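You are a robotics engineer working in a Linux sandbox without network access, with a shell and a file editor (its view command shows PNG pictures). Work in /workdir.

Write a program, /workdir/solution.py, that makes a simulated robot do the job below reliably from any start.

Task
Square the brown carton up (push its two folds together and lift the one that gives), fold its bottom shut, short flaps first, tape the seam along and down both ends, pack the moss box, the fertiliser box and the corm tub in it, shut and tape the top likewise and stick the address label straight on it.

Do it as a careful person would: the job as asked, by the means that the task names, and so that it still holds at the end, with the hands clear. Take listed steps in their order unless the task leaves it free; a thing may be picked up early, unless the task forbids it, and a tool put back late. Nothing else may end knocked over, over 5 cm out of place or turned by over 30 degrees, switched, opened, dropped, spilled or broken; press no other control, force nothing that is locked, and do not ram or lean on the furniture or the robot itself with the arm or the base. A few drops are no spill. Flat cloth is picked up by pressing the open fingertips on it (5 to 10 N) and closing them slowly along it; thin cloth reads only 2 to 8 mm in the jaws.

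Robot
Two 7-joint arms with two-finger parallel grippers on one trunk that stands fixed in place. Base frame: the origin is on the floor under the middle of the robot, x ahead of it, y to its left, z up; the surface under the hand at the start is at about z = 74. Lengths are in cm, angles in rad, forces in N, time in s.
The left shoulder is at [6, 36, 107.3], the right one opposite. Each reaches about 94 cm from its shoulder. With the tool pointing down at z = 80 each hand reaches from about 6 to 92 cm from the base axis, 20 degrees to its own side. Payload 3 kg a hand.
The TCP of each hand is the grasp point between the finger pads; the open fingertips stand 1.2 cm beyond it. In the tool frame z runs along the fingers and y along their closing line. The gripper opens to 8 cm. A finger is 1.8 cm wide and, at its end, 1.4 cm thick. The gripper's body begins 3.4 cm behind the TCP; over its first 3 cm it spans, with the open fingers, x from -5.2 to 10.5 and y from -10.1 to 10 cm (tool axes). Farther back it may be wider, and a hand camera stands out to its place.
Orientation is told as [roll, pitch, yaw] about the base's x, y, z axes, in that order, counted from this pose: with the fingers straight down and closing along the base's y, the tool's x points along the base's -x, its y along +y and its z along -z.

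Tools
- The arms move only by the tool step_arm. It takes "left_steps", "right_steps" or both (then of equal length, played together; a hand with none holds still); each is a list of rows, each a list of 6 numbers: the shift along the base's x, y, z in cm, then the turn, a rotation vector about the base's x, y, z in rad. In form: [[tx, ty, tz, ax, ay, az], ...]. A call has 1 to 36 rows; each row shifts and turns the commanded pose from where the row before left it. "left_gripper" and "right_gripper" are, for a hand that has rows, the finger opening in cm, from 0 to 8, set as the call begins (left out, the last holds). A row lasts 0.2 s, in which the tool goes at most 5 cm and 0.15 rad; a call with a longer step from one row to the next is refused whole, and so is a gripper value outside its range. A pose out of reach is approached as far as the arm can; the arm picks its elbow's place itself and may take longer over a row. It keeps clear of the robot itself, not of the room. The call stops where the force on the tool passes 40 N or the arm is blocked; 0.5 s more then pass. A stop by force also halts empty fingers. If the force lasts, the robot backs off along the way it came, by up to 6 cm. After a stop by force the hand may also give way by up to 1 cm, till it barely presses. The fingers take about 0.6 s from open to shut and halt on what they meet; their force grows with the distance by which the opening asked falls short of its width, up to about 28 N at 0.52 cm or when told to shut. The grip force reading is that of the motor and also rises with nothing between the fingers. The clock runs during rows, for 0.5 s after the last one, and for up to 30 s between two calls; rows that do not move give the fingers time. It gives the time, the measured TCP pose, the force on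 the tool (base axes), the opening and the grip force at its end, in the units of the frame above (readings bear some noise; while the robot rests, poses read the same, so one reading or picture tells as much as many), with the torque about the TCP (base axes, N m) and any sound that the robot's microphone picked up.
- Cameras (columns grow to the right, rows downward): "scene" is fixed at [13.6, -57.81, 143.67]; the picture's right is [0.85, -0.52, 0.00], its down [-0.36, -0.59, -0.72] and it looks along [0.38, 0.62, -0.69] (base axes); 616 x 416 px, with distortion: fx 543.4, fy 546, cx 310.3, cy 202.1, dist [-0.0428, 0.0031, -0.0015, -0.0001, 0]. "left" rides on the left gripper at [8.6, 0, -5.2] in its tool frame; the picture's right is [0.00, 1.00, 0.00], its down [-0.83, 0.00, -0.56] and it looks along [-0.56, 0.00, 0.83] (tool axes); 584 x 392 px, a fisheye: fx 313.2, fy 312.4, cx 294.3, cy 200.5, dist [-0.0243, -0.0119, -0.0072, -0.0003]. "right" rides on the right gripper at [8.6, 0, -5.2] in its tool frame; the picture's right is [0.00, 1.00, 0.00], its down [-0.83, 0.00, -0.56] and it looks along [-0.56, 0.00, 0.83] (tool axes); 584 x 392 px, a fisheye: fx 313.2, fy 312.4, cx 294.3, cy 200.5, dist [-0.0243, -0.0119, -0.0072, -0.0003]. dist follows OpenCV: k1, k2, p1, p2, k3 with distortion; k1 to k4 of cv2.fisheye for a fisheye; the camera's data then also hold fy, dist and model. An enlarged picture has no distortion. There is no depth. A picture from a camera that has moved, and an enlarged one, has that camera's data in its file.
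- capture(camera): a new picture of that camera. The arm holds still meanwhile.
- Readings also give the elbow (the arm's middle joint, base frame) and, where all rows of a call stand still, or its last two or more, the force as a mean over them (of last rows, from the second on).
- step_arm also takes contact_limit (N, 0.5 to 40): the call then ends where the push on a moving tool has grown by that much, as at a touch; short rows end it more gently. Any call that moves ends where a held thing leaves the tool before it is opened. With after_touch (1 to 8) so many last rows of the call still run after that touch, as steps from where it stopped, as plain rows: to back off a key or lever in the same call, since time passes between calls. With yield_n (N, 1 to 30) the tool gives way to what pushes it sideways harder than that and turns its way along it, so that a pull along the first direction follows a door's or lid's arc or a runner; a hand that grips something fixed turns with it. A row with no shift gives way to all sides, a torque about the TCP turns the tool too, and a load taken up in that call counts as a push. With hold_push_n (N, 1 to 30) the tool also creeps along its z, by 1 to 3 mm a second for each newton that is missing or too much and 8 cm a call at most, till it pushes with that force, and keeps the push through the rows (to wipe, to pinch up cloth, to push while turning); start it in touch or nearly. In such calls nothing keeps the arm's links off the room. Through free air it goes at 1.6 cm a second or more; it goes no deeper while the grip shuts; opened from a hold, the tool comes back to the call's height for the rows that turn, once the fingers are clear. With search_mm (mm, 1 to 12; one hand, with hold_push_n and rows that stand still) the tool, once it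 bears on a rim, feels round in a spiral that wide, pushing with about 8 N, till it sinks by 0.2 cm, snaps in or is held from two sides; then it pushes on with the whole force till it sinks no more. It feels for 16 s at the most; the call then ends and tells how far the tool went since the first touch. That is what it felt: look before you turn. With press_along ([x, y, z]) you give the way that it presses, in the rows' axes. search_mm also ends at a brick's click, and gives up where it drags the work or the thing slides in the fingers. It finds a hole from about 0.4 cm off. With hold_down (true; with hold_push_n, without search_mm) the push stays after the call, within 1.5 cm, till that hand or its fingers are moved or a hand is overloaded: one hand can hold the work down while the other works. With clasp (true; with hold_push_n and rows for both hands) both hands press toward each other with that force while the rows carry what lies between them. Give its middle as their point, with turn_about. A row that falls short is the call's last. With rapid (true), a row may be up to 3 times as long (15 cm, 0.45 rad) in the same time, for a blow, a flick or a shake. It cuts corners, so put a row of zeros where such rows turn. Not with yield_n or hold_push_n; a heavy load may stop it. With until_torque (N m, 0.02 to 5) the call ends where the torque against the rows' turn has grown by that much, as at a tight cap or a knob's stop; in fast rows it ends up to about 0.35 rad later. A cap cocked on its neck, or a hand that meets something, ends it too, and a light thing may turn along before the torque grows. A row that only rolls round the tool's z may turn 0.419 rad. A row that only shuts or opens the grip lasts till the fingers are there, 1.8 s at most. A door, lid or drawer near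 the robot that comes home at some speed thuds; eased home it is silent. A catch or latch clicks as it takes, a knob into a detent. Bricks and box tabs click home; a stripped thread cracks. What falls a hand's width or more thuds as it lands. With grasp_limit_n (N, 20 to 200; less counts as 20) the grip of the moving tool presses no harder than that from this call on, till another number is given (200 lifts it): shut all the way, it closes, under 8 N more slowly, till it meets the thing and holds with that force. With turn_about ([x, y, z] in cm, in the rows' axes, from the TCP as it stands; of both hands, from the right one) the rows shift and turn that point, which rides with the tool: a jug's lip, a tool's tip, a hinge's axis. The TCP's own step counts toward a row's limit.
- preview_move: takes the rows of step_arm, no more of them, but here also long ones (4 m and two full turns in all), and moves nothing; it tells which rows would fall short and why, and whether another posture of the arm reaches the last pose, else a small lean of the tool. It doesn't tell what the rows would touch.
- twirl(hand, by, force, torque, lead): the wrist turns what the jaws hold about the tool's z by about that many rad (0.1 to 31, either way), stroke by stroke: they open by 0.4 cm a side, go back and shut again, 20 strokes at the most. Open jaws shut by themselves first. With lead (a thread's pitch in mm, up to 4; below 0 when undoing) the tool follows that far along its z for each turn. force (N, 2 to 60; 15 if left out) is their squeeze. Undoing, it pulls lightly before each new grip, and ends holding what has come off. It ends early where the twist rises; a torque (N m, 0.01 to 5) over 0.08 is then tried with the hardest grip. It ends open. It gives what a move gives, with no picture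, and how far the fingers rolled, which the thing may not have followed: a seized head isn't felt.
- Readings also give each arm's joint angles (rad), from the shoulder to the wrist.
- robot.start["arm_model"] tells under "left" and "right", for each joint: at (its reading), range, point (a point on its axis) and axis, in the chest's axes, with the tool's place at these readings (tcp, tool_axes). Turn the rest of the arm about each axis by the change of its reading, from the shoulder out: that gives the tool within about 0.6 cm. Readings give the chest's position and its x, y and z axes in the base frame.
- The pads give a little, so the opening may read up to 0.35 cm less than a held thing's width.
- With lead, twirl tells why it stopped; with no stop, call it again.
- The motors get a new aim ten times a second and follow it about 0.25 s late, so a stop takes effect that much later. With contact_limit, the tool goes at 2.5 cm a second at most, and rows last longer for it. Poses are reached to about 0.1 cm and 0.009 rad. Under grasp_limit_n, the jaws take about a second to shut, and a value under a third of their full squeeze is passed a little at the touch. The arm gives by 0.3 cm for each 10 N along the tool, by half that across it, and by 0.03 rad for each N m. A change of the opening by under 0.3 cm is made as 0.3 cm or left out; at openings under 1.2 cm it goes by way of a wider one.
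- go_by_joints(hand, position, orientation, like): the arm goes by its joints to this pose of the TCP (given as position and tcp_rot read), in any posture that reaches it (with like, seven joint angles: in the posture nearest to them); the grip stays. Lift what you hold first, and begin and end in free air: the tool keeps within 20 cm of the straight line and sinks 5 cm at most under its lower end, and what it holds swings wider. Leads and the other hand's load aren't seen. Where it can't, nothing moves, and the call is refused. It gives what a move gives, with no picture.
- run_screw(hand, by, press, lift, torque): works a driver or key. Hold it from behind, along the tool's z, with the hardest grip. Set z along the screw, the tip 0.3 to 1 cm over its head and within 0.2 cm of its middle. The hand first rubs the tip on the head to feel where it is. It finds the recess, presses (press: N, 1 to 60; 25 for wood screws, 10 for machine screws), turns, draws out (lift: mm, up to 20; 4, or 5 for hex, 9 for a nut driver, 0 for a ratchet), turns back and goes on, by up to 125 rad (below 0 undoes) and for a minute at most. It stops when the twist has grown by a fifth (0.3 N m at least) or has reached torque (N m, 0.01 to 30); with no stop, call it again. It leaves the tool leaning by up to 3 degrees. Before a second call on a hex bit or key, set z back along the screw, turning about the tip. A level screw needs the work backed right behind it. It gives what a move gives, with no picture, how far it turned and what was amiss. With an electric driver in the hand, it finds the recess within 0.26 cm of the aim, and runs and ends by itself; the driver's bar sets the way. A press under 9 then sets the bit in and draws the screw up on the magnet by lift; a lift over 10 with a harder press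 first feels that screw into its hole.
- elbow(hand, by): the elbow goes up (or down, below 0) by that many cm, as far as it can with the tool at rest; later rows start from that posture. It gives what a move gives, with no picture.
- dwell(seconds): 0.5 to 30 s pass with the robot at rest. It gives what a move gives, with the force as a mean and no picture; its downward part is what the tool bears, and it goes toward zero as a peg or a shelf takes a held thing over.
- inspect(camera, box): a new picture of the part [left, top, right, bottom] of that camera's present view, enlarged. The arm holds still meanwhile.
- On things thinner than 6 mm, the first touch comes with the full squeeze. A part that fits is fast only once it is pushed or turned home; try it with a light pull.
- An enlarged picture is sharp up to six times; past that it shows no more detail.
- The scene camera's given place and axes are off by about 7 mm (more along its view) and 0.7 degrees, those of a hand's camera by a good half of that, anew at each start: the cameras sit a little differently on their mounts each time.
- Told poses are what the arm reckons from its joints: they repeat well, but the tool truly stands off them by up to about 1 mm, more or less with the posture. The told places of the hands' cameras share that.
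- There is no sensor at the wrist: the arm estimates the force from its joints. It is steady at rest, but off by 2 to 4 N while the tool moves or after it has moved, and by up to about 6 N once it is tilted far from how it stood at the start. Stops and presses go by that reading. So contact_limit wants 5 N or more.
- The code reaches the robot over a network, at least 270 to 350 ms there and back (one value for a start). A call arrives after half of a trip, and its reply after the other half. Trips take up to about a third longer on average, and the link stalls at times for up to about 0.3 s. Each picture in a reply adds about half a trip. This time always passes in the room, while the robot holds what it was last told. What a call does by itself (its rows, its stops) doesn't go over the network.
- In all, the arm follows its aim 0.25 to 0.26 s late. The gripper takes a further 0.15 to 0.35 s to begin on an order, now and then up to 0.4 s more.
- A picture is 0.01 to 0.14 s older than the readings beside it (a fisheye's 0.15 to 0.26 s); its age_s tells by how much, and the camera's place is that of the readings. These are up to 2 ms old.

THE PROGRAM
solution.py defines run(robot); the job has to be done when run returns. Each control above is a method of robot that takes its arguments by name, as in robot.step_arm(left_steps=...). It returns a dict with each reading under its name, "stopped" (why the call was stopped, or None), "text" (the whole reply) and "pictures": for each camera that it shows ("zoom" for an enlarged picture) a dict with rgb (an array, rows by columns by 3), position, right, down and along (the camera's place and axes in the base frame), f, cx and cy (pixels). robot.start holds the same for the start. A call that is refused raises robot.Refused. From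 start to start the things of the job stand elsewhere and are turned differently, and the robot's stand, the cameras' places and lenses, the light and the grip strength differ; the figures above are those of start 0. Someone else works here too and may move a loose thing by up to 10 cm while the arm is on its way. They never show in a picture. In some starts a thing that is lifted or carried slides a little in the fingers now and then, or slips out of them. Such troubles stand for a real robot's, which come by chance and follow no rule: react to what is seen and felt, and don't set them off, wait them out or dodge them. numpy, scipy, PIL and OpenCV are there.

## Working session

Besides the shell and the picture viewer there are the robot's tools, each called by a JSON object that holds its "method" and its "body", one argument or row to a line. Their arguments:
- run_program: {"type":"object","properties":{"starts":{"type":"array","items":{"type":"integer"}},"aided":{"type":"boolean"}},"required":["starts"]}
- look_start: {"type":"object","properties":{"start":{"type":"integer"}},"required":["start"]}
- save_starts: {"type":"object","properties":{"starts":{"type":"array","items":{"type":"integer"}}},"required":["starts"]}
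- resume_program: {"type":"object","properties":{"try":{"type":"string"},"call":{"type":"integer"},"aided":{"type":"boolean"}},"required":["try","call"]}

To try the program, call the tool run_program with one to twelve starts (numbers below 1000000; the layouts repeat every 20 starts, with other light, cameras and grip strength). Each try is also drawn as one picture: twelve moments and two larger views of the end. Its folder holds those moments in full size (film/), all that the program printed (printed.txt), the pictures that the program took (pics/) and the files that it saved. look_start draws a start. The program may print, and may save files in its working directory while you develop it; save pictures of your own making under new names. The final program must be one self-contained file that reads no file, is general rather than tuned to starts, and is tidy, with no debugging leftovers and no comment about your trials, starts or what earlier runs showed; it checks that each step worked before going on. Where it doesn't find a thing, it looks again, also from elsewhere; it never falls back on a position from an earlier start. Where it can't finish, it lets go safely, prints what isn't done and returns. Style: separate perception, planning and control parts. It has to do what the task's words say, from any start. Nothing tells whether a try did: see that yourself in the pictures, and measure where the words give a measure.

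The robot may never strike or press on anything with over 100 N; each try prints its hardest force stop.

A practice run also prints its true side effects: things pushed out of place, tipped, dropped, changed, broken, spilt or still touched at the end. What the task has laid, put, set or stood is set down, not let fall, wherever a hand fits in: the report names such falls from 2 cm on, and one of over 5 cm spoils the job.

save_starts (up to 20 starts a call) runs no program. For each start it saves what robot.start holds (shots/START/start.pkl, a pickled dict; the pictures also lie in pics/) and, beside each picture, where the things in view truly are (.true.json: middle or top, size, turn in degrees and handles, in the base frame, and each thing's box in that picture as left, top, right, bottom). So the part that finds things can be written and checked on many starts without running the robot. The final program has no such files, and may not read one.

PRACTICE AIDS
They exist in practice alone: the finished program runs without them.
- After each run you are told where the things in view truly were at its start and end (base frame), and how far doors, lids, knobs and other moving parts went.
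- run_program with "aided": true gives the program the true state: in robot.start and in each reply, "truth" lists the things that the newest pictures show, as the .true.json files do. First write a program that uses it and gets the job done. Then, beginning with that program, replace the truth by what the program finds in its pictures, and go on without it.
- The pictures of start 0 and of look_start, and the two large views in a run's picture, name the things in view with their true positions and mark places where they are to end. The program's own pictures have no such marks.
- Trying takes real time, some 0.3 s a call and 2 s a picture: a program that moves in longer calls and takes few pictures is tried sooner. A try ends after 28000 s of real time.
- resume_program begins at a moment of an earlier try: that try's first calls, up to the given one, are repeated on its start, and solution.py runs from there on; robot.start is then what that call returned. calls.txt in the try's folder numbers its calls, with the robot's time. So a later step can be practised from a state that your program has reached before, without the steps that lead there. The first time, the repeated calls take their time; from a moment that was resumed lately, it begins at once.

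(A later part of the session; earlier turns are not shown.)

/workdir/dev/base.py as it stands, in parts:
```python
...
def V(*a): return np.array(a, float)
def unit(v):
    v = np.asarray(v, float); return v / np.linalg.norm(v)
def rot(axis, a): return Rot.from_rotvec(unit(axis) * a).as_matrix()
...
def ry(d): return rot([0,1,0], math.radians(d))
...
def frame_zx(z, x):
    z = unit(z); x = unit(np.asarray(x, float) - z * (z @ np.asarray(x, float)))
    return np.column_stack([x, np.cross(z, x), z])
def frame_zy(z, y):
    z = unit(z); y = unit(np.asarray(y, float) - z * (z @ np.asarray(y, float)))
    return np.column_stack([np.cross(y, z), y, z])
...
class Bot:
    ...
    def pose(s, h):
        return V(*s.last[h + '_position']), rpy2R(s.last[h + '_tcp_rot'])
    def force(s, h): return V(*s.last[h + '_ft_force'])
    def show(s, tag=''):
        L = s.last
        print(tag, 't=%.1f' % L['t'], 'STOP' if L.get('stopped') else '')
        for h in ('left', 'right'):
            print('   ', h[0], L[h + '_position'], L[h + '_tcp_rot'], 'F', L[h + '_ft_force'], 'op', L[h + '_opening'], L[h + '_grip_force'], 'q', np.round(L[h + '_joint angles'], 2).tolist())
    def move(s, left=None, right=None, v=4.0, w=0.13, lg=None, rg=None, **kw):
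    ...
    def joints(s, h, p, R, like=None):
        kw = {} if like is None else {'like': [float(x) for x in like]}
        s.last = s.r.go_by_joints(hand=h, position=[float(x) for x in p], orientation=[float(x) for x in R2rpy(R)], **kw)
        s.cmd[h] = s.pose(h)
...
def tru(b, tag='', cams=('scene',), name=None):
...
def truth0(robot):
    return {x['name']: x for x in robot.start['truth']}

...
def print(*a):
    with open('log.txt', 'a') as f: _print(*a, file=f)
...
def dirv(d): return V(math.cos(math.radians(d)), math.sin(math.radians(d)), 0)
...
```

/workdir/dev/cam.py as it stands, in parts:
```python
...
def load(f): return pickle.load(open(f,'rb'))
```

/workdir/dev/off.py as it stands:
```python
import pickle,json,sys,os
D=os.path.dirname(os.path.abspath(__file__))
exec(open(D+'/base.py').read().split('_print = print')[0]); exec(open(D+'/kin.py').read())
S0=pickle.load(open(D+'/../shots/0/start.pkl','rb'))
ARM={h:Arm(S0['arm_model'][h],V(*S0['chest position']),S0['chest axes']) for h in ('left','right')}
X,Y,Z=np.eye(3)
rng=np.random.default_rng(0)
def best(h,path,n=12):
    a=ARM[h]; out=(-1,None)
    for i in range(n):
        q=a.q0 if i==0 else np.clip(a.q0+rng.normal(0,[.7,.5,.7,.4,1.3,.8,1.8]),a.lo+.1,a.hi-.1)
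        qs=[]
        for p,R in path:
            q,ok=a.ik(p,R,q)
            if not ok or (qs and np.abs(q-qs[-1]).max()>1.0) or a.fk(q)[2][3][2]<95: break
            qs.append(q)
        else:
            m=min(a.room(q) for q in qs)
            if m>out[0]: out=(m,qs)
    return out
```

View /workdir/start0/pics/000_scene.png

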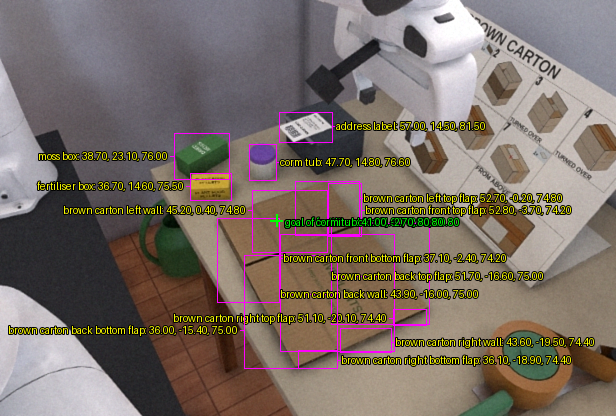

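```bash
cd /workdir; ls runs/011_start16 runs/002_start5; cat runs/011_start16/log.txt | sed -E 's/[A-Z]{3}=-?0(\.[0-9])? //g' | cut -c1-220; python3 - <<'E'
import json,glob
for s in range(20):
    T={}
    for f in glob.glob(f'shots/{s}/pics/*.true.json'):
        for x in json.load(open(f))['things']: T[x['name']]=x
    o=f'{s:2d} '
    for n,k in (('brown carton','C'),('moss box','M'),('fertiliser box','F'),('corm tub','T'),('label feeder','L'),('green tape gun','G')):
        x=T.get(n)
        o+= f"{k}({x['centre'][0]:.0f},{x['centre'][1]:.0f},{x['yaw']:.0f}) " if x else k+'- '
    for n,x in T.items():
        if not any(k in n for k in ('carton','moss','fert','corm','label','gun')): o+=f"{n[:12]}({x['centre'][0]:.0f},{x['centre'][1]:.0f}) "
    print(o)
E
```

```text
runs/002_start5:
calls.txt
film
film.png
gun1.pkl
gun1.png
gun2.pkl
gun2.png
gun2z.pkl
gun2z.png
gun3.pkl
gun3.png
gun3z.pkl
gun3z.png
lab1.pkl
lab1.png
lab1z.pkl
lab1z.png
leaf.pkl
leaf.png
leafz1.pkl
leafz1.png
leafz2.pkl
leafz2.png
leafz3.pkl
leafz3.png
pics
printed.txt
sc.pkl
sc.png
solution.py

runs/011_start16:
a12_right.png
a45_right.png
a50_right.png
a5_right.png
a70_right.png
a70d_right.png
a8_right.png
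a90_right.png
atop_right.png
back_right.png
calls.txt
film
film.png
free_right.png
log.txt
p_right.png
pics
printed.txt
rel_right.png
slid_right.png
solution.py
sq_scene.png
stopped: stopped in row 8 (right hand): the force on the tool changed by as much as was asked; the 
touch at -0.5325002860728625
## p -1.64 0.02 |-1.02 C[46.8, -7.5, 74.2] y-107.0 t0 BW=178 LW=2 RW=2  FL [3.4, 16.6, 0.7] FR [-5.1, -21.6, 3.0]
## a5 -1.69 0.62 |-1.06 C[46.7, -7.5, 74.2] y-107.0 t0 BW=175.3 LW=4.7 RW=4.7  FL [3.6, 17.5, 0.1] FR [-4.5, -19.4, -0.4]
## a8 -1.77 1.34 |-1.07 C[46.7, -7.5, 74.2] y-107.0 t0 BW=172 LW=8 RW=8  FL [3.7, 17.7, -0.2] FR [-3.9, -19.7, 1.1]
## a12 -1.97 2.26 |-1.11 C[46.7, -7.5, 74.2] y-107.0 t0 BW=168.1 LW=11.9 RW=11.9  FL [3.5, 18.1, -0.1] FR [-4.6, -20.2, 2.0]
## a45 -4.88 8.89 |-0.58 C[46.5, -8.1, 74.2] y-107.0 t0 BW=133.7 LW=46.3 RW=46.3  FL [1.5, 9.6, -2.0] FR [-4.0, -9.7, 5.5]
## slid 1.12 8.86 |-0.60 C[44.8, -13.9, 74.2] y-107.0 t0 BW=133.6 LW=46.4 RW=46.4  FL [3.3, 11.4, -0.8] FR [-0.8, -8.2, 7.4]
## a50 0.35 9.69 |-0.48 C[44.8, -14.1, 74.8] y-107.0 t3 BW=124.6 LW=55.4 RW=55.4  FL [-0.3, 9.3, 7.6] FR [-3.0, -9.6, 7.5]
## a70 -4.62 12.07 |-0.66 C[44.9, -14.2, 74.9] y-107.0 t4 BW=99.1 LW=81 RW=81  FL [1.1, 13.6, 11.9] FR [-7.2, -17.6, 21.6]
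## a70d -4.62 12.06 |-0.66 C[44.9, -14.2, 74.9] y-107.0 t4 BW=99.2 LW=80.8 RW=80.8  FL [1.7, 13.4, 11.7] FR [-8.0, -16.5, 30.4]
## free -4.92 12.14 |-12.19 C[44.9, -14.1, 74.2] y-107.0 t0 BW=102 LW=78 RW=78  FL [0.1, -2.0, -1.0] FR [-3.6, -9.2, 30.5]
## a90 -7.96 12.47 |-12.16 C[45.0, -14.1, 74.2] y-107.0 t0 BW=88.1 LW=91.9 RW=91.9  FL [-0.1, -2.0, -0.7] FR [0.1, -3.1, 29.5]
## atop -14.19 10.02 |-12.16 C[45.1, -13.2, 74.2] y-107.0 t0 BW=59.5 LW=120.5 RW=120.5  FL [-0.6, -2.5, -0.1] FR [1.0, -1.3, 2.1]
## back -7.91 12.01 |-12.16 C[46.0, -10.4, 74.2] y-107.0 t0 BW=104 LW=76 RW=76  FL [-0.8, -1.9, 0.0] FR [1.3, 0.8, 0.2]
## rel -4.42 22.58 |-12.17 C[46.0, -10.4, 74.2] y-107.0 t0 BW=115.2 LW=64.8 RW=64.8  FL [-1.1, -1.0, -0.1] FR [0.7, -0.3, 0.9]
## end C[46.0, -10.4, 74.2] y-107.0 t0 BW=115.2 LW=64.8 RW=64.8  FL [-1.1, -1.0, -0.1] FR [0.7, -0.3, 0.9]
 0 C(45,-3,-95) M(39,23,105) F(37,15,-27) T(48,15,159) L- G- 
 1 C(61,-18,-107) M(57,-1,-88) F(59,10,144) T(47,-5,-18) L(74,8,-92) G(60,-53,-8) 
 2 C(36,-9,-55) M(34,20,119) F(40,9,-134) T(30,9,-113) L(54,16,-100) G(45,-43,-15) 
 3 C(64,-15,-110) M(45,11,62) F(57,11,-34) T(52,2,150) L(71,5,-93) G(60,-46,7) 
 4 C(47,-17,-93) M(42,11,-105) F(43,2,-102) T(34,-1,114) L(59,8,-92) G- 
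 5 C(44,-6,-106) M(48,16,-98) F(37,20,-136) T(35,11,-95) L(61,17,-90) G(50,-36,3) 
 6 C(42,-10,-106) M(34,8,59) F(36,18,103) T(48,6,-69) L(60,8,-100) G(49,-45,5) 
 7 C(55,-8,-73) M(51,21,-87) F(62,10,-97) T(54,10,101) L(72,14,-92) G(65,-41,-14) 
 8 C(38,-2,-97) M(42,27,51) F(47,14,150) T(35,16,-114) L(61,24,-94) G(49,-38,-14) 
 9 C(52,-22,-58) M(47,4,81) F(58,-2,92) T(44,-5,-100) L(71,2,-83) G- 
10 C(49,-2,-106) M(50,25,-130) F(63,22,89) T(54,15,19) L(74,23,-79) G(57,-37,6) square post(67,-54) 
11 C(52,-9,-88) M(44,17,12) F(56,12,-96) T(45,6,-26) L(70,12,-83) G(60,-47,-1) 
12 C(52,-12,-95) M(56,16,-64) F(53,4,119) T(44,13,51) L(70,11,-88) G(57,-43,-2) 
13 C(63,-15,-114) M(46,12,103) F(55,6,86) T(47,-5,-19) L(72,8,-84) G- 
14 C(38,-24,-55) M(32,5,-91) F(44,6,71) T(32,-3,-58) L(55,-2,-90) G(44,-54,14) 
15 C(47,-16,-91) M(41,11,112) F(40,2,29) T(30,3,123) L(54,8,-89) G(45,-49,21) 
16 C(46,-9,-107) M(51,21,-178) F(50,8,41) T(40,20,119) L(67,18,-85) G(52,-43,2) 
17 C(46,-1,-43) M(36,26,-84) F(47,24,87) T(37,16,102) L(58,19,-90) G(51,-36,-1) 
18 C(37,-14,-75) M(32,9,-79) F(37,1,-7) T(46,3,83) L(58,8,-92) G- 
19 C(54,-13,-89) M(45,6,-68) F(55,6,-96) T(38,-10,-108) L(66,8,-101) G(54,-43,17) 
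```

```bash
cd /workdir
cat > dev/s2.py <<'E'
def lean(axis, d): return rot(axis, math.radians(d))
def drag(b, c, e, c2, e2):
    R = frame_zy(-Z, -e); R2 = frame_zy(-Z, -e2)
    p = c + 6.5*e + 2.2*Z; p2 = c2 + 6.5*e2
    b.move(right=(p+10*Z, R), rg=8); b.move(right=(p+0.8*Z,R), v=2)
    b.move(right=(p-2*Z,R), v=0.15, contact_limit=6)
    q = b.cmd['right'][0]; print('press at', q[2]-74-1.2)
    q = q-0.35*Z; p2[2]=q[2]
    b.move(right=(q,R), v=0.2); b.move(right=(p2,R2), v=1, w=0.05); print(b.force('right'))
    b.move(right=(p2+8*Z,R2), v=2)
def square(b, c, e, tops=(120,140,160)):
    a = np.cross(Z,e)
    R0 = frame_zx(-Z, -e)
    RLf = lambda t: lean(a,-t)@R0
    RR = lean(a, 4)@R0
    le = lambda R: R@V(-0.85,0,1.2)
    re = RR@V(0.85,0,1.2)
    O = c - 10*e
    def L(s, t=4, z=0.25): return (O+s*e+z*Z-le(RLf(t)), RLf(t))
    def Rr(s, z): return (O+s*e+z*Z-re, RR)
    b.move(left=L(-1,z=12), right=Rr(34,12), lg=3, rg=3)
    b.move(left=L(-1,z=2), right=Rr(34,2), v=2)
    b.move(left=[L(-1),L(-0.1)], right=[Rr(34,.9),Rr(33.3,.9)], v=0.3)
    b.move(right=Rr(30,.9), v=0.15, contact_limit=6)
    w = (b.cmd['right'][0]+re-O)@e; print('touch at', w)
    def rep(tag):
        r = b.pose('right')[0]+re-O
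        tru(b,tag+' %.2f %.2f'%(r@e,r[2]), cams=('right',), name=tag)
    def both(t, pre, tl=4, zl=0.25, dz=0.1):
        t = math.radians(t)
        return L(-0.1+13*(1-math.cos(t))+pre/2, tl, zl), Rr(w-pre/2, 0.35+dz+13*math.sin(t))
    def go(ps, **k): b.move(left=[p[0] for p in ps], right=[p[1] for p in ps], **k)
    go([both(2,2)], v=0.2); rep('p')
    go([both(8,2)], v=0.3); rep('a8')
    go([both(12,2),both(20,1.4),both(30,.8),both(40,.5),both(50,.3)], v=0.7); rep('a50')
    go([both(58,.1,14,.55),both(66,0,22,.8),both(73,0,25,.9),both(80,0,25,.9)], v=0.7, w=0.06); rep('a80')
    s0 = 13*(1-math.cos(math.radians(80)))
    def arc(t, dn=0):
        t = math.radians(t); return Rr(w-13+s0+13*math.cos(t), 0.45+13*math.sin(t)-dn)
    b.move(right=arc(80,.6), v=0.2); rep('dn')
    p,R = b.cmd['left']
    b.move(left=[(p-1*e+1*Z,R),(p-5*e+20*Z,R),(p-14*e+25*Z,R0)], v=2); rep('free')
    b.move(right=[arc(t,.55) for t in (90,100)]+[arc(110,.3),arc(120,0)], v=1); rep('a120')
    b.move(right=[arc(t,-.15) for t in (130,140,150,tops[-1])], v=1); rep('top')
    b.move(right=[arc(t,-.15) for t in (150,140,130,120)], v=1); rep('b120')
    b.move(right=[arc(t,-.15) for t in (110,100,90)], v=1); rep('b90')
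    p = b.cmd['right'][0]
    b.move(right=[(p+1*e+1*Z,RR),(p+3*e+10*Z,RR)], v=1); rep('rel'); tru(b,'end',name='sq')
    b.last = b.r.dwell(seconds=20); tru(b,'later')
def run(robot):
    b = Bot(robot)
    T = truth0(robot)['brown carton']
    c = V(*T['centre']); c[2]=74; e=dirv(T['yaw'])
    drag(b, c, e, V(44,-9,74), -Y)
    T = tru(b,'dragged', cams=('scene','right'))['brown carton']
    c = V(*T['centre']); c[2]=74; e=dirv(T['yaw'])
    square(b,c,e)
E
./mk dev/base.py dev/s2.py
```

```text
(no output)
```

{"method": "run_program", "body": {
  "starts": [16],
  "aided": true
}}

```text
start 16: the program ran to its end; ended at 82 s after 37 calls; force stops 2, the hardest at 63 N; side effects: none; picture: runs/012_start16/film.png
truly, at the start (base frame, cm): brown carton middle [46.3, -8.7, 74.2], turned -107.0 degrees; moss box middle [50.7, 20.8, 76.0], turned -178.0 degrees; brown carton inside top [42.5, -7.5, 80.8], turned -107.0 degrees; fertiliser box middle [50.4, 8.2, 75.5], turned 41.0 degrees; corm tub middle [40.1, 19.6, 76.6], turned 119.0 degrees; address label middle [63.3, 18.0, 81.5], turned -85.0 degrees; brown carton back top flap middle [50.1, -23.4, 75.0], turned to 0.0 degrees (shut 90.0, open 0.0); brown carton right top flap middle [48.7, -26.6, 74.4], turned to -0.0 degrees (shut 90.0, open 0.0); brown carton back wall middle [42.6, -21.1, 75.0], turned to 178.0 degrees (shut 90.0, open 0.0); label feeder middle [67.2, 18.3, 77.7], turned -85.0 degrees; brown carton front top flap middle [53.9, -11.0, 74.2], turned to 0.0 degrees (shut 90.0, open 0.0); brown carton right wall middle [41.5, -24.5, 74.4], turned to 2.0 degrees (shut 90.0, open 0.0); brown carton left top flap middle [54.5, -7.5, 74.8], turned to 0.0 degrees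 (shut 90.0, open 0.0); green tape gun middle [51.8, -42.9, 76.9], turned 2.0 degrees; brown carton left wall middle [47.3, -5.3, 74.8], turned to 2.0 degrees (shut 90.0, open 0.0); brown carton back bottom flap middle [35.0, -18.8, 75.0], turned to 0.0 degrees (shut 90.0, open 0.0)
truly, at the end (base frame, cm): brown carton middle [43.5, -19.5, 74.2], turned -100.0 degrees; moss box middle [50.7, 20.8, 76.0], turned -178.0 degrees; fertiliser box middle [50.2, 7.1, 75.5], turned 38.0 degrees; corm tub middle [40.1, 19.6, 76.6], turned 119.0 degrees; address label middle [63.3, 18.0, 81.5], turned -85.0 degrees; brown carton back wall middle [43.4, -20.0, 87.5], turned to 92.2 degrees (shut 90.0, open 0.0); brown carton right wall middle [41.7, -29.8, 80.9], turned to 87.8 degrees (shut 90.0, open 0.0); brown carton back bottom flap middle [35.6, -18.7, 87.5], turned to 0.0 degrees (shut 90.0, open 0.0); brown carton back top flap middle [51.2, -21.4, 87.5], turned to 0.0 degrees (shut 90.0, open 0.0); brown carton right bottom flap middle [34.3, -28.5, 80.8], turned to -0.0 degrees (shut 90.0, open 0.0); brown carton right top flap middle [49.1, -31.1, 80.8], turned to -0.0 degrees (shut 90.0, open 0.0); brown carton left wall middle [45.2, -9.7, 80.9], turned to 87.8 degrees (shut 90.0, open 0.0); brown carton left top flap middle [52.5, -11.0, 80.9], turned to 0.0 degrees (shut 90.0, open 0.0); brown carton left bottom flap middle [37.8, -8.5, 80.9], turned to 0.0 degrees (shut 90.0, open 0.0); green tape gun middle [51.8, -42.9, 76.9], turned 2.0 degrees; brown carton front bottom flap middle [35.7, -18.2, 74.2], turned to 0.3 degrees (shut 90.0, open 0.0)
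truly, parts that move: brown carton back top flap turns from 90 (shut) to 0 (open) degrees: 0 at the start, 0 to 0 on the way, 0 at the end; brown carton right top flap turns from 90 (shut) to 0 (open) degrees: -0 at the start, -0 to -0 on the way, -0 at the end; brown carton back wall turns from 90 (shut) to 0 (open) degrees: 178 at the start, 45 to 178 on the way, 92.2 at the end; brown carton front top flap turns from 90 (shut) to 0 (open) degrees: 0 at the start, 0 to 0.2 on the way, 0.2 at the end; brown carton right wall turns from 90 (shut) to 0 (open) degrees: 2 at the start, 2 to 135 on the way, 87.8 at the end; brown carton left top flap turns from 90 (shut) to 0 (open) degrees: 0 at the start, 0 to 0 on the way, 0 at the end; brown carton left wall turns from 90 (shut) to 0 (open) degrees: 2 at the start, 2 to 135 on the way, 87.8 at the end; brown carton back bottom flap turns from 90 (shut) to 0 (open) degrees: 0 at the start, 0 to 0 on the way, 0 at the end
```

```bash
cd /workdir; ./lg
```

```text
stopped: stopped in row 6 (right hand): the force on the tool changed by as much as was asked; the 
press at 1.2300000000000069
[2.9 2.7 8.5]
## dragged C[45.3, -8.9, 74.2] y-100.0 t0 BW=178 LW=2 RW=2  FL [-0.2, -0.8, -0.8] FR [2.2, -1.4, -1.0]
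stopped: stopped in row 5 (right hand): the force on the tool changed by as much as was asked; the 
touch at 32.93429221679741
## p 32.76 0.92 C[45.5, -8.7, 74.2] y-100.0 t0 BW=178 LW=2 RW=2  FL [3.0, 25.5, 4.8] FR [-5.0, -29.0, 0.6]
## a8 32.69 2.28 C[45.5, -8.8, 74.2] y-100.0 t0 BW=172 LW=8 RW=8  FL [2.8, 26.8, 5.7] FR [-2.1, -25.1, 1.4]
## a50 32.90 10.42 C[44.5, -13.5, 74.2] y-100.0 t0 BW=129.2 LW=50.9 RW=50.8  FL [0.3, 5.2, -1.0] FR [-0.3, -3.8, 2.3]
## a80 33.14 13.18 C[43.7, -19.5, 74.2] y-100.0 t0 BW=101.3 LW=78.7 RW=78.7  FL [1.1, 10.8, 10.0] FR [0.0, -7.2, 0.0]
## dn 33.14 13.05 C[43.7, -19.5, 74.2] y-100.0 t0 BW=100.9 LW=79.1 RW=79.1  FL [1.8, 9.7, 9.2] FR [-1.2, -11.9, 13.6]
## free 32.98 13.09 C[43.7, -19.4, 74.2] y-100.0 t0 BW=100.4 LW=79.6 RW=79.6  FL [-0.4, -1.7, -1.4] FR [0.6, -4.3, 12.1]
## a120 24.13 11.80 C[43.7, -19.4, 74.2] y-100.0 t0 BW=59.9 LW=120.1 RW=120.1  FL [-0.5, -1.4, -1.1] FR [2.9, -0.7, 1.9]
stopped: stopped in row 9 (right hand): the force on the tool passed its limit at 56 N (the reading
## top 20.32 9.78 C[44.1, -18.3, 74.2] y-100.0 t0 BW=45 LW=135 RW=135  FL [-0.5, -0.4, -1.2] FR [-0.4, 0.1, 6.5]
stopped: stopped in row 3 (right hand): the force on the tool passed its limit at 63 N (the reading
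## b120 20.14 9.77 C[44.1, -18.1, 74.2] y-99.0 t0 BW=45 LW=135 RW=135  FL [0.7, -1.0, -0.8] FR [-1.4, -0.5, 7.2]
## b90 30.72 13.47 C[43.5, -19.5, 74.2] y-100.0 t0 BW=89.7 LW=90.3 RW=90.3  FL [0.4, -0.4, -0.7] FR [2.0, 0.8, 0.9]
## rel 33.76 23.53 C[43.5, -19.5, 74.2] y-100.0 t0 BW=92.2 LW=87.8 RW=87.8  FL [0.2, -0.4, -0.7] FR [0.7, 0.0, -2.0]
## end C[43.5, -19.5, 74.2] y-100.0 t0 BW=92.2 LW=87.8 RW=87.8  FL [0.2, -0.4, -0.7] FR [0.7, 0.0, -2.0]
## later C[43.5, -19.5, 74.2] y-100.0 t0 BW=92.2 LW=87.8 RW=87.8  FL [0.2, -0.4, -0.6] FR [0.6, -0.3, -1.8]
```

```bash
cd /workdir
cat > /tmp/scan.py <<'E'
exec(open('/workdir/dev/off.py').read().replace("os.path.dirname(os.path.abspath(__file__))","'/workdir/dev'"))
def dirv(d): return V(math.cos(math.radians(d)), math.sin(math.radians(d)), 0)
def gp(roller,d,al,be,side,gu=-5):
    be=math.radians(be); ut=V(side*math.cos(be),0,math.sin(be)); vt=V(0,-side,0); Gt=np.column_stack([ut,vt,np.cross(ut,vt)])
    l=math.radians(al); u=-(math.cos(l)*Z+math.sin(l)*d); v=-(math.cos(l)*d-math.sin(l)*Z); w=np.cross(u,v)
    return roller-(14.15-gu)*u+3.25*v, np.column_stack([u,v,w])@Gt.T
for be,side in ((27,1),(42,-1)):
  print(be)
  for az in range(0,360,30):
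    d=dirv(az); o='%3d '%az
    for c in (V(42,-12,0),V(42,-28,0),V(52,-12,0),V(52,-28,0)):
      for top in (90.3,83.8):
        P=lambda s,z,al: gp(c+s*d+(top+z)*Z,d,al,be,side)
        path=[P(-11.5,-4.5,-20),P(-11.5,1,-10),P(-4,1.2,10),P(4,1.2,30),P(11.5,1,50),P(11.5,-4.5,65),P(11.5,-4.5,35)]
        m,qs=best('right',path,6); o+='%5.2f '%m
      o+='|'
    print(o,flush=True)
E
time python3 /tmp/scan.py
```

```text
27
  0 -1.00 -1.00 | 0.11  0.10 |-1.00 -1.00 |-1.00 -1.00 |
 30 -1.00 -1.00 |-1.00 -1.00 |-1.00 -1.00 |-1.00 -1.00 |
 60 -1.00 -1.00 |-1.00 -1.00 |-1.00 -1.00 |-1.00 -1.00 |
 90 -1.00 -1.00 |-1.00 -1.00 |-1.00 -1.00 | 0.26  0.20 |
120  0.22 -1.00 |-1.00 -1.00 | 0.42 -1.00 | 0.20  0.09 |
150  0.12  0.09 |-1.00 -1.00 |-1.00 -1.00 |-1.00 -1.00 |
180 -1.00 -1.00 |-1.00 -1.00 |-1.00 -1.00 |-1.00 -1.00 |
210 -1.00 -1.00 | 0.18  0.15 |-1.00 -1.00 | 0.29  0.31 |
240  0.40  0.39 | 0.40  0.28 |-1.00 -1.00 |-1.00  0.32 |
270  0.32  0.28 |-1.00 -1.00 |-1.00 -1.00 | 0.18  0.12 |
300  0.15  0.09 |-1.00 -1.00 |-1.00 -1.00 |-1.00 -1.00 |
330 -1.00 -1.00 |-1.00 -1.00 |-1.00 -1.00 |-1.00 -1.00 |
42
  0 -1.00 -1.00 |-1.00 -1.00 |-1.00 -1.00 |-1.00 -1.00 |
 30 -1.00 -1.00 |-1.00 -1.00 |-1.00 -1.00 |-1.00 -1.00 |
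 60 -1.00 -1.00 |-1.00 -1.00 |-1.00 -1.00 |-1.00 -1.00 |
 90 -1.00 -1.00 |-1.00 -1.00 |-1.00  0.38 | 0.33 -1.00 |
120  0.25  0.21 |-1.00 -1.00 | 0.40  0.22 | 0.25 -1.00 |
150  0.13  0.18 |-1.00 -1.00 | 0.31  0.19 |-1.00 -1.00 |
180 -1.00 -1.00 |-1.00 -1.00 |-1.00 -1.00 |-1.00 -1.00 |
210 -1.00 -1.00 | 0.09 -1.00 |-1.00 -1.00 | 0.24  0.30 |
240  0.32  0.36 | 0.60  0.54 |-1.00 -1.00 | 0.76  0.79 |
270  0.90  0.86 | 0.97  0.93 |-1.00 -1.00 | 0.82  0.80 |
300  0.78  0.78 | 0.69  0.67 |-1.00 -1.00 |-1.00 -1.00 |
330 -1.00 -1.00 |-1.00 -1.00 |-1.00 -1.00 |-1.00 -1.00 |
real	0m8.555s
user	0m8.630s
sys	0m0.032s
```

```bash
cd /workdir
cat > /tmp/scan.py <<'E'
exec(open('/workdir/dev/off.py').read().replace("os.path.dirname(os.path.abspath(__file__))","'/workdir/dev'"))
def dirv(d): return V(math.cos(math.radians(d)), math.sin(math.radians(d)), 0)
def side(i,p,tau,sw):
    t=math.radians(tau); R=ry(sw)@frame_zx(math.sin(t)*i-math.cos(t)*Z, math.cos(t)*i+math.sin(t)*Z)
    return p-R@V(.85,0,1.2),R
for h,i in (('left',-Y),('right',Y)):
  for c in (V(42,-12,0),V(42,-28,0),V(52,-12,0),V(52,-28,0),V(58,-20,0)):
    p=c-10.3*i
    for nm,path in (('clasp',[side(i,p+z*Z,63,s) for z,s in ((85,0),(83,-22),(83,-45),(88,-20),(88,0),(88,20),(85,45))]),('flap',[side(i,p+z*Z,t,0) for z,t in ((95,60),(88,48),(82,48))])):
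        m,qs=best(h,path,30)
        print(h,c[:2],nm,'%.2f'%m, None if qs is None else (np.round(qs[0],1).tolist(),np.round(qs[2],1).tolist(),np.round(qs[-1],1).tolist()))
E
time python3 /tmp/scan.py
```

```text
left [ 42. -12.] clasp 0.46 ([-0.7, 1.1, 1.3, 2.4, 1.7, 0.1, 0.0], [-0.4, 0.7, 0.9, 2.5, 2.4, 0.7, -1.1], [-0.5, 0.8, 1.0, 2.3, 1.1, 0.7, 1.4])
left [ 42. -12.] flap 0.52 ([-0.4, 0.1, 1.0, 2.5, 1.8, 0.7, 0.7], [-0.2, 0.6, 0.9, 2.4, 1.8, 0.3, 0.4], [-0.2, 0.6, 0.9, 2.4, 1.8, 0.3, 0.4])
left [ 42. -28.] clasp 0.15 ([-0.2, 1.3, 1.2, 1.8, 2.4, -0.1, -0.6], [0.4, 0.6, 0.5, 2.1, 2.7, 0.7, -0.9], [-0.0, 0.9, 0.9, 2.0, 1.3, 0.6, 1.4])
left [ 42. -28.] flap 0.90 ([0.5, 0.3, 0.4, 2.1, 1.9, 0.5, 0.7], [0.6, 0.6, 0.4, 2.0, 1.9, 0.3, 0.6], [0.6, 0.6, 0.4, 2.0, 1.9, 0.3, 0.6])
left [ 52. -12.] clasp 0.64 ([-0.1, 0.6, 0.6, 2.2, 1.6, 0.7, 0.5], [-0.1, 0.6, 0.6, 2.2, 2.2, 0.8, -0.8], [-0.1, 0.7, 0.5, 2.0, 1.2, 1.0, 1.4])
left [ 52. -12.] flap 0.78 ([0.2, 0.2, 0.3, 2.3, 1.6, 0.8, 0.8], [0.3, 0.5, 0.3, 2.2, 1.5, 0.6, 0.7], [0.3, 0.5, 0.3, 2.2, 1.5, 0.6, 0.7])
left [ 52. -28.] clasp 0.40 ([-0.0, 1.0, 0.9, 1.8, 1.5, 0.2, 0.6], [0.1, 0.9, 0.7, 1.8, 2.5, 0.5, -0.9], [0.1, 0.9, 0.6, 1.7, 1.2, 0.8, 1.6])
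left [ 52. -28.] flap 1.01 ([1.0, 0.5, -0.2, 1.9, 1.8, 0.8, 0.9], [1.0, 0.7, -0.2, 1.8, 1.7, 0.6, 0.9], [1.0, 0.7, -0.2, 1.8, 1.7, 0.6, 0.9])
left [ 58. -20.] clasp 0.54 ([0.7, 0.7, -0.2, 1.9, 1.8, 1.0, 0.7], [0.6, 0.7, -0.0, 1.9, 2.3, 0.9, -0.4], [0.5, 0.8, -0.0, 1.7, 1.5, 1.3, 1.5])
left [ 58. -20.] flap 1.04 ([0.6, 0.5, 0.0, 1.9, 1.6, 0.8, 0.9], [0.6, 0.7, 0.0, 1.8, 1.5, 0.6, 0.9], [0.6, 0.7, 0.0, 1.8, 1.5, 0.6, 0.9])
right [ 42. -12.] clasp 0.29 ([0.7, 0.3, -0.7, 2.6, 1.5, 1.3, 0.3], [0.6, 0.4, -0.7, 2.7, 1.9, 1.4, -0.7], [0.6, 0.5, -0.7, 2.4, 1.2, 1.7, 1.0])
right [ 42. -12.] flap 0.32 ([1.6, 1.2, -1.7, 2.7, 1.8, 2.3, 0.5], [1.5, 1.1, -1.4, 2.7, 1.9, 1.8, 0.4], [1.5, 1.1, -1.4, 2.7, 1.9, 1.8, 0.4])
right [ 42. -28.] clasp 0.47 ([0.5, 0.6, -1.0, 2.5, 1.2, 1.7, 0.1], [0.4, 0.6, -0.9, 2.6, 1.5, 1.7, -0.7], [0.4, 0.8, -0.9, 2.2, 1.0, 1.9, 0.8])
right [ 42. -28.] flap 0.45 ([0.8, -0.1, -1.4, 2.6, 0.8, 1.4, 0.5], [0.7, 0.5, -1.0, 2.5, 1.2, 1.3, 0.2], [0.7, 0.5, -1.0, 2.5, 1.2, 1.3, 0.2])
right [ 52. -12.] clasp 0.58 ([-0.2, 0.4, 0.2, 2.4, 1.3, 1.1, 0.5], [-0.3, 0.4, 0.2, 2.5, 1.7, 1.1, -0.6], [-0.2, 0.6, 0.1, 2.1, 1.0, 1.4, 1.3])
right [ 52. -12.] flap 0.63 ([1.1, 0.3, -1.2, 2.4, 1.4, 1.4, 0.6], [1.0, 0.6, -1.0, 2.4, 1.6, 1.3, 0.5], [1.0, 0.6, -1.0, 2.4, 1.6, 1.3, 0.5])
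right [ 52. -28.] clasp 0.72 ([0.4, 0.7, -0.9, 2.2, 1.3, 1.7, 0.3], [0.3, 0.7, -0.8, 2.3, 1.6, 1.7, -0.5], [0.3, 0.9, -0.8, 1.9, 1.1, 2.0, 1.0])
right [ 52. -28.] flap 0.76 ([0.6, 0.5, -1.1, 2.2, 1.2, 1.7, 0.5], [0.6, 0.7, -1.0, 2.2, 1.3, 1.5, 0.3], [0.6, 0.7, -1.0, 2.2, 1.3, 1.5, 0.3])
right [ 58. -20.] clasp 0.79 ([0.0, 0.5, -0.2, 2.1, 1.2, 1.4, 0.5], [-0.1, 0.5, -0.1, 2.2, 1.6, 1.3, -0.5], [-0.0, 0.7, -0.3, 1.8, 1.0, 1.7, 1.3])
right [ 58. -20.] flap 0.87 ([0.8, 0.5, -1.1, 2.1, 1.4, 1.7, 0.6], [0.7, 0.8, -0.9, 2.1, 1.5, 1.5, 0.5], [0.7, 0.8, -0.9, 2.1, 1.5, 1.5, 0.5])
real	0m4.562s
user	0m4.228s
sys	0m0.119s
```

```bash
cd /workdir; cat > dev/p1.py <<'E'
def lean(axis, d): return rot(axis, math.radians(d))
def cpose(b, tag='', name=None, cams=('scene',)):
    T = tru(b, tag, cams=cams, name=name); g = lambda n: T.get('brown carton '+n)
    e = t = None
    for n,s in (('front top flap',1),('front bottom flap',-1),('back top flap',-1),('back bottom flap',1)):
        if g(n): e = s*unit(g(n)['axis']); break
    for n in ('left wall','right wall','back wall'):
        if g(n): t = -unit(g(n)['axis'])
    n = np.cross(e,t)
    if g('left wall') and g('right wall'): m = (V(*g('left wall')['centre'])+V(*g('right wall')['centre']))/2
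    elif 'brown carton' in T and g('back wall'): m = (V(*T['brown carton']['centre'])+V(*g('back wall')['centre']))/2
    elif g('back wall'): m = V(*g('back wall')['centre'])-6.675*n
    else: m = V(*T['brown carton']['centre'])+6.675*n
    print('   m', np.round(m,2), 'e', np.round(e,2), 't', np.round(t,2))
    return m, e, t
def drag(b, c, e, c2, e2):
    def P(c,e,z): 
        R = frame_zx(-Z,-e); return (c-6*e+(z+1.2)*Z,R),(c+16*e+(z+1.2)*Z,R)
    def go(ps,**k): return b.move(left=[p[0] for p in ps], right=[p[1] for p in ps], **k)
    go([P(c,e,14)],lg=5,rg=5); go([P(c,e,2)],v=2); go([P(c,e,1.2)],v=0.3)
    go([P(c,e,0.45)],v=0.15); print('drag', b.force('left'), b.force('right'))
    go([P(c2,e2,0.45)],v=1,w=0.05); print('drag', b.force('left'), b.force('right'))
    go([P(c2,e2,6)],v=2)
def square(b, c, e, top=133):
    a = np.cross(Z,e)
    R0 = frame_zx(-Z, -e)
    RLf = lambda t: lean(a,-t)@R0
    RR = lean(a, 4)@R0
    le = lambda R: R@V(-0.85,0,1.2)
    re = RR@V(0.85,0,1.2)
    O = c - 10*e
    def L(s, t=4, z=0.25): return (O+s*e+z*Z-le(RLf(t)), RLf(t))
    def Rr(s, z): return (O+s*e+z*Z-re, RR)
    b.move(left=L(-1,z=6), right=Rr(34,6), lg=3, rg=3)
    b.move(left=L(-1,z=2), right=Rr(34,2), v=2)
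    b.move(left=[L(-1),L(-0.1)], right=[Rr(34,.9),Rr(33.3,.9)], v=0.3)
    b.move(right=Rr(30,.9), v=0.15, contact_limit=6)
    w = (b.cmd['right'][0]+re-O)@e; print('touch at', w)
    def rep(tag):
        r = b.pose('right')[0]+re-O
        tru(b,tag+' %.2f %.2f'%(r@e,r[2]), cams=('right',))
    def both(t, pre, tl=4, zl=0.25, dz=0.1):
        t = math.radians(t)
        return L(-0.1+13*(1-math.cos(t))+pre/2, tl, zl), Rr(w-pre/2, 0.35+dz+13*math.sin(t))
    def go(ps, **k): b.move(left=[p[0] for p in ps], right=[p[1] for p in ps], **k)
    go([both(2,1.4)], v=0.2)
    go([both(8,1.4)], v=0.3); rep('a8')
    go([both(12,1.4),both(20,1.1),both(30,.8),both(40,.5),both(50,.3)], v=0.7)
    go([both(58,.1,14,.55),both(66,0,22,.8),both(73,0,25,.9),both(80,0,25,.9)], v=0.7, w=0.06)
    s0 = 13*(1-math.cos(math.radians(80)))
    def arc(t, dn=0):
        t = math.radians(t); return Rr(w-13+s0+13*math.cos(t), 0.45+13*math.sin(t)-dn)
    b.move(right=arc(80,.6), v=0.2); rep('dn')
    p,R = b.cmd['left']
    b.move(left=[(p-1*e+1*Z,R),(p-5*e+20*Z,R),(p-14*e+25*Z,R0)], v=2)
    b.move(right=[arc(t,.55) for t in (90,100)]+[arc(110,.3),arc(120,0),arc(128,-.1)], v=1); rep('a128')
    b.move(right=[arc(138,-.15)], v=0.15, contact_limit=8); rep('top')
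    b.move(right=[arc(t,-.15) for t in (130,120,110,100,90)], v=1); rep('b90')
    p = b.cmd['right'][0]
    b.move(right=[(p+1*e+1*Z,RR),(p+3*e+14*Z,RR)], v=1.5)
LIKE = {'left':[0.3,0.4,0.3,2.2,1.6,0.7,0.7], 'right':[0.3,0.5,-0.6,2.3,1.3,1.4,0.4]}
def side(i, p, tau, sw=0, edge=0.85, ax=None):
    t=math.radians(tau); R=frame_zx(math.sin(t)*i-math.cos(t)*Z, math.cos(t)*i+math.sin(t)*Z)
    if sw: R = lean(ax,sw)@R
    return p-R@V(edge,0,1.2),R
def go2(b, ps, **k): return b.move(left=[p[0] for p in ps], right=[p[1] for p in ps], **k)
def to_sides(b, m, e):
    for h,i in (('left',e),('right',-e)):
        p = m-20*i; p[2]=108
        b.joints(h,*side(i,p,55),like=LIKE[h])
def turn(b, m, e, half0, half1, off, sgn, m2, e2, sw0=45):
    """half0/half1: (half depth, half height) before; off: clasp point (forward, up) from m; sgn +1 tips away from robot"""
    f = np.cross(Z,e)
    def P(mm, ee, ang, w, sw):
        ff = np.cross(Z,ee); Q = lean(-ee, sgn*ang)
        p = mm + Q@(off[0]*ff+off[1]*Z)
        return side(ee,p-w*ee,63,sgn*sw,ax=-ee), side(-ee,p+w*ee,63,sgn*sw,ax=-ee)
    hi = m+0; hi[2] = 100
    go2(b,[P(hi,e,0,13,-sw0),P(m,e,0,13,-sw0)],lg=3,rg=3, v=3)
    go2(b,[P(m,e,0,11,-sw0)],v=1); go2(b,[P(m,e,0,9.85,-sw0)],v=0.2)
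    cpose(b,'clasp')
    path=[]
    for ang in range(0,91,10):
        k=ang/90; r=math.radians(ang); mm=m+(m2-m)*k; ee=unit(e+(e2-e)*k)
        mm[2]=74+half0[1]*math.cos(r)+half0[0]*math.sin(r)+0.8
        path.append(P(mm,ee,ang,9.85,ang-sw0))
    go2(b,path,v=1.5,w=0.1); cpose(b,'turned',name='turned')
    mm[2]=74+half0[0]+0.05
    go2(b,[P(mm,e2,90,9.85,90-sw0)],v=0.2); cpose(b,'down')
    go2(b,[P(mm,e2,90,10.8,90-sw0)],v=0.3); go2(b,[P(mm,e2,90,13,90-sw0)],v=1)
    hi = mm+0; hi[2]=100
    go2(b,[P(hi,e2,90,14,45-0*sw0),P(hi,e2,90,14,0)])
def short_flaps(b, m, e, hz):
    h = V(m[0],m[1],hz)
    def P(ang, r, tau):
        a=math.radians(ang); out=[]
        for i in (e,-e):
            p = h-10*i + r*(math.sin(a)*i+math.cos(a)*Z) + 0.35*(-math.cos(a)*i+math.sin(a)*Z)
            out.append(side(i,p,tau,edge=-0.85 if ang>50 else 0.85 if ang<20 else 0))
        return out
    go2(b,[P(-25,4.5,60)],lg=3,rg=3, v=2)
    go2(b,[P(0,4,60),P(20,3.6,56),P(40,3.2,52),P(60,2.8,50),P(90,2.2,50)],v=0.5); cpose(b,'s90',name='s90')
    for a in (105,120,130):
        go2(b,[P(a,1.9,48)],v=0.2); tru(b,'s%d'%a)
    go2(b,[P(90,2.2,50),P(50,4,50),P(-20,8,55)],v=1); cpose(b,'srel',name='srel')
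E
cat > dev/r1.py <<'E'
def run(robot):
    b = Bot(robot)
    T = truth0(robot)['brown carton']
    c = V(*T['centre']); c[2]=74; e=dirv(T['yaw'])
    drag(b, c, e, V(44,-9,74), -Y)
    T = tru(b,'dragged', cams=('scene','right'))['brown carton']
    c = V(*T['centre']); c[2]=74; e=dirv(T['yaw'])
    square(b,c,e)
    m,e,t = cpose(b,'sq')
    to_sides(b,m,e); b.show()
    turn(b,m,e,(11.05,6.85),None,(0,2),1,V(50,-19,0),-Y)
    m,e,t = cpose(b,'up',name='up')
    short_flaps(b,m,e,74+15.6)
E
./mk dev/base.py dev/p1.py dev/r1.py
```

```text
(no output)
```

{"method": "run_program", "body": {
  "starts": [16],
  "aided": true
}}

```text
start 16: the program ran to its end; ended at 104 s after 53 calls; force stops 4, the hardest at 47 N; side effects: none; picture: runs/013_start16/film.png
truly, at the start (base frame, cm): brown carton middle [46.3, -8.7, 74.2], turned -107.0 degrees; moss box middle [50.7, 20.8, 76.0], turned -178.0 degrees; brown carton inside top [42.5, -7.5, 80.8], turned -107.0 degrees; fertiliser box middle [50.4, 8.2, 75.5], turned 41.0 degrees; corm tub middle [40.1, 19.6, 76.6], turned 119.0 degrees; address label middle [63.3, 18.0, 81.5], turned -85.0 degrees; brown carton back top flap middle [50.1, -23.4, 75.0], turned to 0.0 degrees (shut 90.0, open 0.0); brown carton right top flap middle [48.7, -26.6, 74.4], turned to -0.0 degrees (shut 90.0, open 0.0); brown carton back wall middle [42.6, -21.1, 75.0], turned to 178.0 degrees (shut 90.0, open 0.0); label feeder middle [67.2, 18.3, 77.7], turned -85.0 degrees; brown carton front top flap middle [53.9, -11.0, 74.2], turned to 0.0 degrees (shut 90.0, open 0.0); brown carton right wall middle [41.5, -24.5, 74.4], turned to 2.0 degrees (shut 90.0, open 0.0); brown carton left top flap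 middle [54.5, -7.5, 74.8], turned to 0.0 degrees (shut 90.0, open 0.0); green tape gun middle [51.8, -42.9, 76.9], turned 2.0 degrees; brown carton left wall middle [47.3, -5.3, 74.8], turned to 2.0 degrees (shut 90.0, open 0.0); brown carton back bottom flap middle [35.0, -18.8, 75.0], turned to 0.0 degrees (shut 90.0, open 0.0)
truly, at the end (base frame, cm): brown carton middle [44.8, -6.6, 74.2], turned -93.0 degrees; moss box middle [50.7, 20.8, 76.0], turned -178.0 degrees; brown carton inside top [40.9, -6.5, 80.8], turned -93.0 degrees; fertiliser box middle [50.4, 8.2, 75.5], turned 41.0 degrees; corm tub middle [40.1, 19.6, 76.6], turned 119.0 degrees; address label middle [63.3, 18.0, 81.5], turned -85.0 degrees; brown carton back wall middle [44.3, -19.1, 78.2], turned to 163.6 degrees (shut 90.0, open 0.0); brown carton left wall middle [45.0, -2.8, 76.4], turned to 16.4 degrees (shut 90.0, open 0.0); brown carton right wall middle [44.1, -22.9, 76.0], turned to 16.4 degrees (shut 90.0, open 0.0); brown carton back top flap middle [52.2, -19.4, 78.2], turned to -0.0 degrees (shut 90.0, open 0.0); brown carton back bottom flap middle [36.4, -18.7, 78.2], turned to 0.0 degrees (shut 90.0, open 0.0); brown carton left bottom flap middle [37.5, -2.5, 76.4], turned to 0.5 degrees (shut 90.0, open 0.0); brown carton left top flap middle [52.5, -3.2, 76.4], turned to 0.1 degrees (shut 90.0, open 0.0); brown carton right top flap middle [51.6, -23.2, 76.1], turned to 0.9 degrees (shut 90.0, open 0.0); brown carton right bottom flap middle [36.6, -22.6, 76.0], turned to 0.3 degrees (shut 90.0, open 0.0); brown carton front bottom flap middle [37.0, -6.3, 74.2], turned to 0.0 degrees (shut 90.0, open 0.0)
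truly, parts that move: brown carton back top flap turns from 90 (shut) to 0 (open) degrees: 0 at the start, 0 to 0 on the way, -0 at the end; brown carton right top flap turns from 90 (shut) to 0 (open) degrees: -0 at the start, -0 to 1.1 on the way, 0.9 at the end; brown carton back wall turns from 90 (shut) to 0 (open) degrees: 178 at the start, 126 to 178 on the way, 163.6 at the end; brown carton front top flap turns from 90 (shut) to 0 (open) degrees: 0 at the start, 0 to 0.1 on the way, 0.1 at the end; brown carton right wall turns from 90 (shut) to 0 (open) degrees: 2 at the start, 2 to 54 on the way, 16.4 at the end; brown carton left top flap turns from 90 (shut) to 0 (open) degrees: 0 at the start, 0 to 0.1 on the way, 0.1 at the end; brown carton left wall turns from 90 (shut) to 0 (open) degrees: 2 at the start, 2 to 54 on the way, 16.4 at the end; brown carton back bottom flap turns from 90 (shut) to 0 (open) degrees: 0 at the start, 0 to 0 on the way, 0 at the end
```

```bash
cd /workdir; ./lg 2 1 turned_scene up_scene s90_scene srel_scene
```

```text
drag [-2.2  2.7  9.8] [-1.8 -2.5 25.2]
drag [ 0.7  1.6 10.9] [-6.1  0.1 23.8]
## dragged C[43.9, -9.0, 74.2] y-90.0 t0 BW=178 LW=2 RW=2  FL [-0.3, -1.5, -1.5] FR [1.2, -0.6, 0.3]
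stopped: stopped in row 6 (right hand): the force on the tool changed by as much as was asked; the 
touch at 32.93836278878619
## a8 32.87 2.30 C[44.0, -9.0, 74.2] y-90.0 t0 BW=171.8 LW=8.2 RW=8.2  FL [-1.1, 19.0, 3.5] FR [1.5, -19.2, 0.8]
stopped: stopped in row 3 (left hand): the force on the tool passed its limit at 40 N (the readings
## dn 33.04 12.68 C[44.0, -14.2, 75.2] y-90.0 t6 BW=133.1 LW=46.9 RW=46.9  FL [-0.2, 0.7, -1.8] FR [1.6, -2.1, -0.3]
## a128 22.74 10.76 C[44.4, -8.2, 74.2] y-91.0 t0 BW=163.1 LW=16.9 RTF=1.1 RW=16.9  FL [0.9, -0.6, 0.2] FR [0.6, 0.1, -0.1]
## top 21.18 9.25 C[44.4, -8.2, 74.2] y-91.0 t0 BW=163.1 LW=16.9 RTF=1.1 RW=16.9  FL [0.1, -0.9, -0.2] FR [1.3, -1.4, 0.6]
## b90 30.68 13.57 C[44.4, -8.2, 74.2] y-91.0 t0 BW=163.1 LW=16.9 RTF=1.1 RW=16.9  FL [0.4, -1.5, -1.0] FR [1.3, 0.5, -0.3]
## sq C[44.4, -8.2, 74.2] y-91.0 t0 BW=163.1 LW=16.9 RTF=1.1 RW=16.9  FL [0.5, -1.0, -1.1] FR [2.1, 1.2, 0.1]
   m [ 44.25 -14.45  76.25] e [-0.02 -1.   -0.  ] t [ 1.   -0.02 -0.  ]
 t=62.9 
    l [44.67, 6.99, 107.96] [-0.002, 0.959, 1.548] F [0.2, 0.1, -0.7] op 3.0 0.1 q [0.41, -0.3, 0.01, 2.53, 1.25, 0.92, 1.15]
    r [43.82, -35.88, 108.02] [0.0, 0.96, -1.592] F [1.7, 1.1, -0.4] op 3.0 0.1 q [-0.4, -0.33, -0.0, 2.52, 0.86, 1.49, 0.86]
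stopped: stopped in row 15 (left hand): the force on the tool passed its limit at 40 N (the reading
stopped: stopped in row 4 (right hand): the force on the tool passed its limit at 47 N (the reading
stopped: stopped in row 4 (left hand): the force on the tool passed its limit at 40 N (the readings
## clasp C[44.4, -7.6, 74.5] y-91.0 t2 BW=169.1 LW=10.9  FL [-0.8, -0.8, 0.1] FR [1.6, 0.3, -0.5]
   m [ 44.3 -14.   75.7] e [-0.01 -1.   -0.04] t [ 1.   -0.01 -0.  ]
## turned C[44.8, -6.6, 74.2] y-93.0 t0 BW=163.6 LW=16.4 RW=16.4  FL [0.5, 0.7, -1.3] FR [1.3, -0.9, 0.9]
   m [ 44.55 -12.85  76.2 ] e [-0.04 -1.    0.  ] t [ 1.   -0.04 -0.  ]
## down C[44.8, -6.6, 74.2] y-93.0 t0 BW=163.6 LW=16.4 RW=16.4  FL [0.1, 1.2, -0.8] FR [1.3, -0.8, 1.1]
   m [ 44.55 -12.85  76.2 ] e [-0.04 -1.    0.  ] t [ 1.   -0.04 -0.  ]
## up C[44.8, -6.6, 74.2] y-93.0 t0 BW=163.6 LW=16.4 RW=16.4  FL [0.4, 1.2, -1.5] FR [2.8, -1.0, -0.3]
   m [ 44.55 -12.85  76.2 ] e [-0.04 -1.    0.  ] t [ 1.   -0.04 -0.  ]
## s90 C[44.8, -6.6, 74.2] y-93.0 t0 BW=163.6 LW=16.4 RW=16.4  FL [0.6, -1.3, -0.8] FR [1.5, 0.0, 2.2]
   m [ 44.55 -12.85  76.2 ] e [-0.04 -1.    0.  ] t [ 1.   -0.04 -0.  ]
## s105 C[44.8, -6.6, 74.2] y-93.0 t0 BW=163.6 LW=16.4 RW=16.4  FL [0.0, -0.4, -0.7] FR [1.3, -0.5, 0.8]
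## s120 C[44.8, -6.6, 74.2] y-93.0 t0 BW=163.6 LW=16.4 RW=16.4  FL [-0.1, -0.9, 0.6] FR [1.7, 0.3, 1.2]
## s130 C[44.8, -6.6, 74.2] y-93.0 t0 BW=163.6 LW=16.4 RW=16.4  FL [-0.3, -0.8, -0.1] FR [0.3, -0.6, 0.8]
## srel C[44.8, -6.6, 74.2] y-93.0 t0 BW=163.6 LW=16.4 RW=16.4  FL [1.0, -1.3, -1.1] FR [1.4, 1.7, -0.1]
   m [ 44.55 -12.85  76.2 ] e [-0.04 -1.   -0.  ] t [ 1.   -0.04 -0.  ]
```

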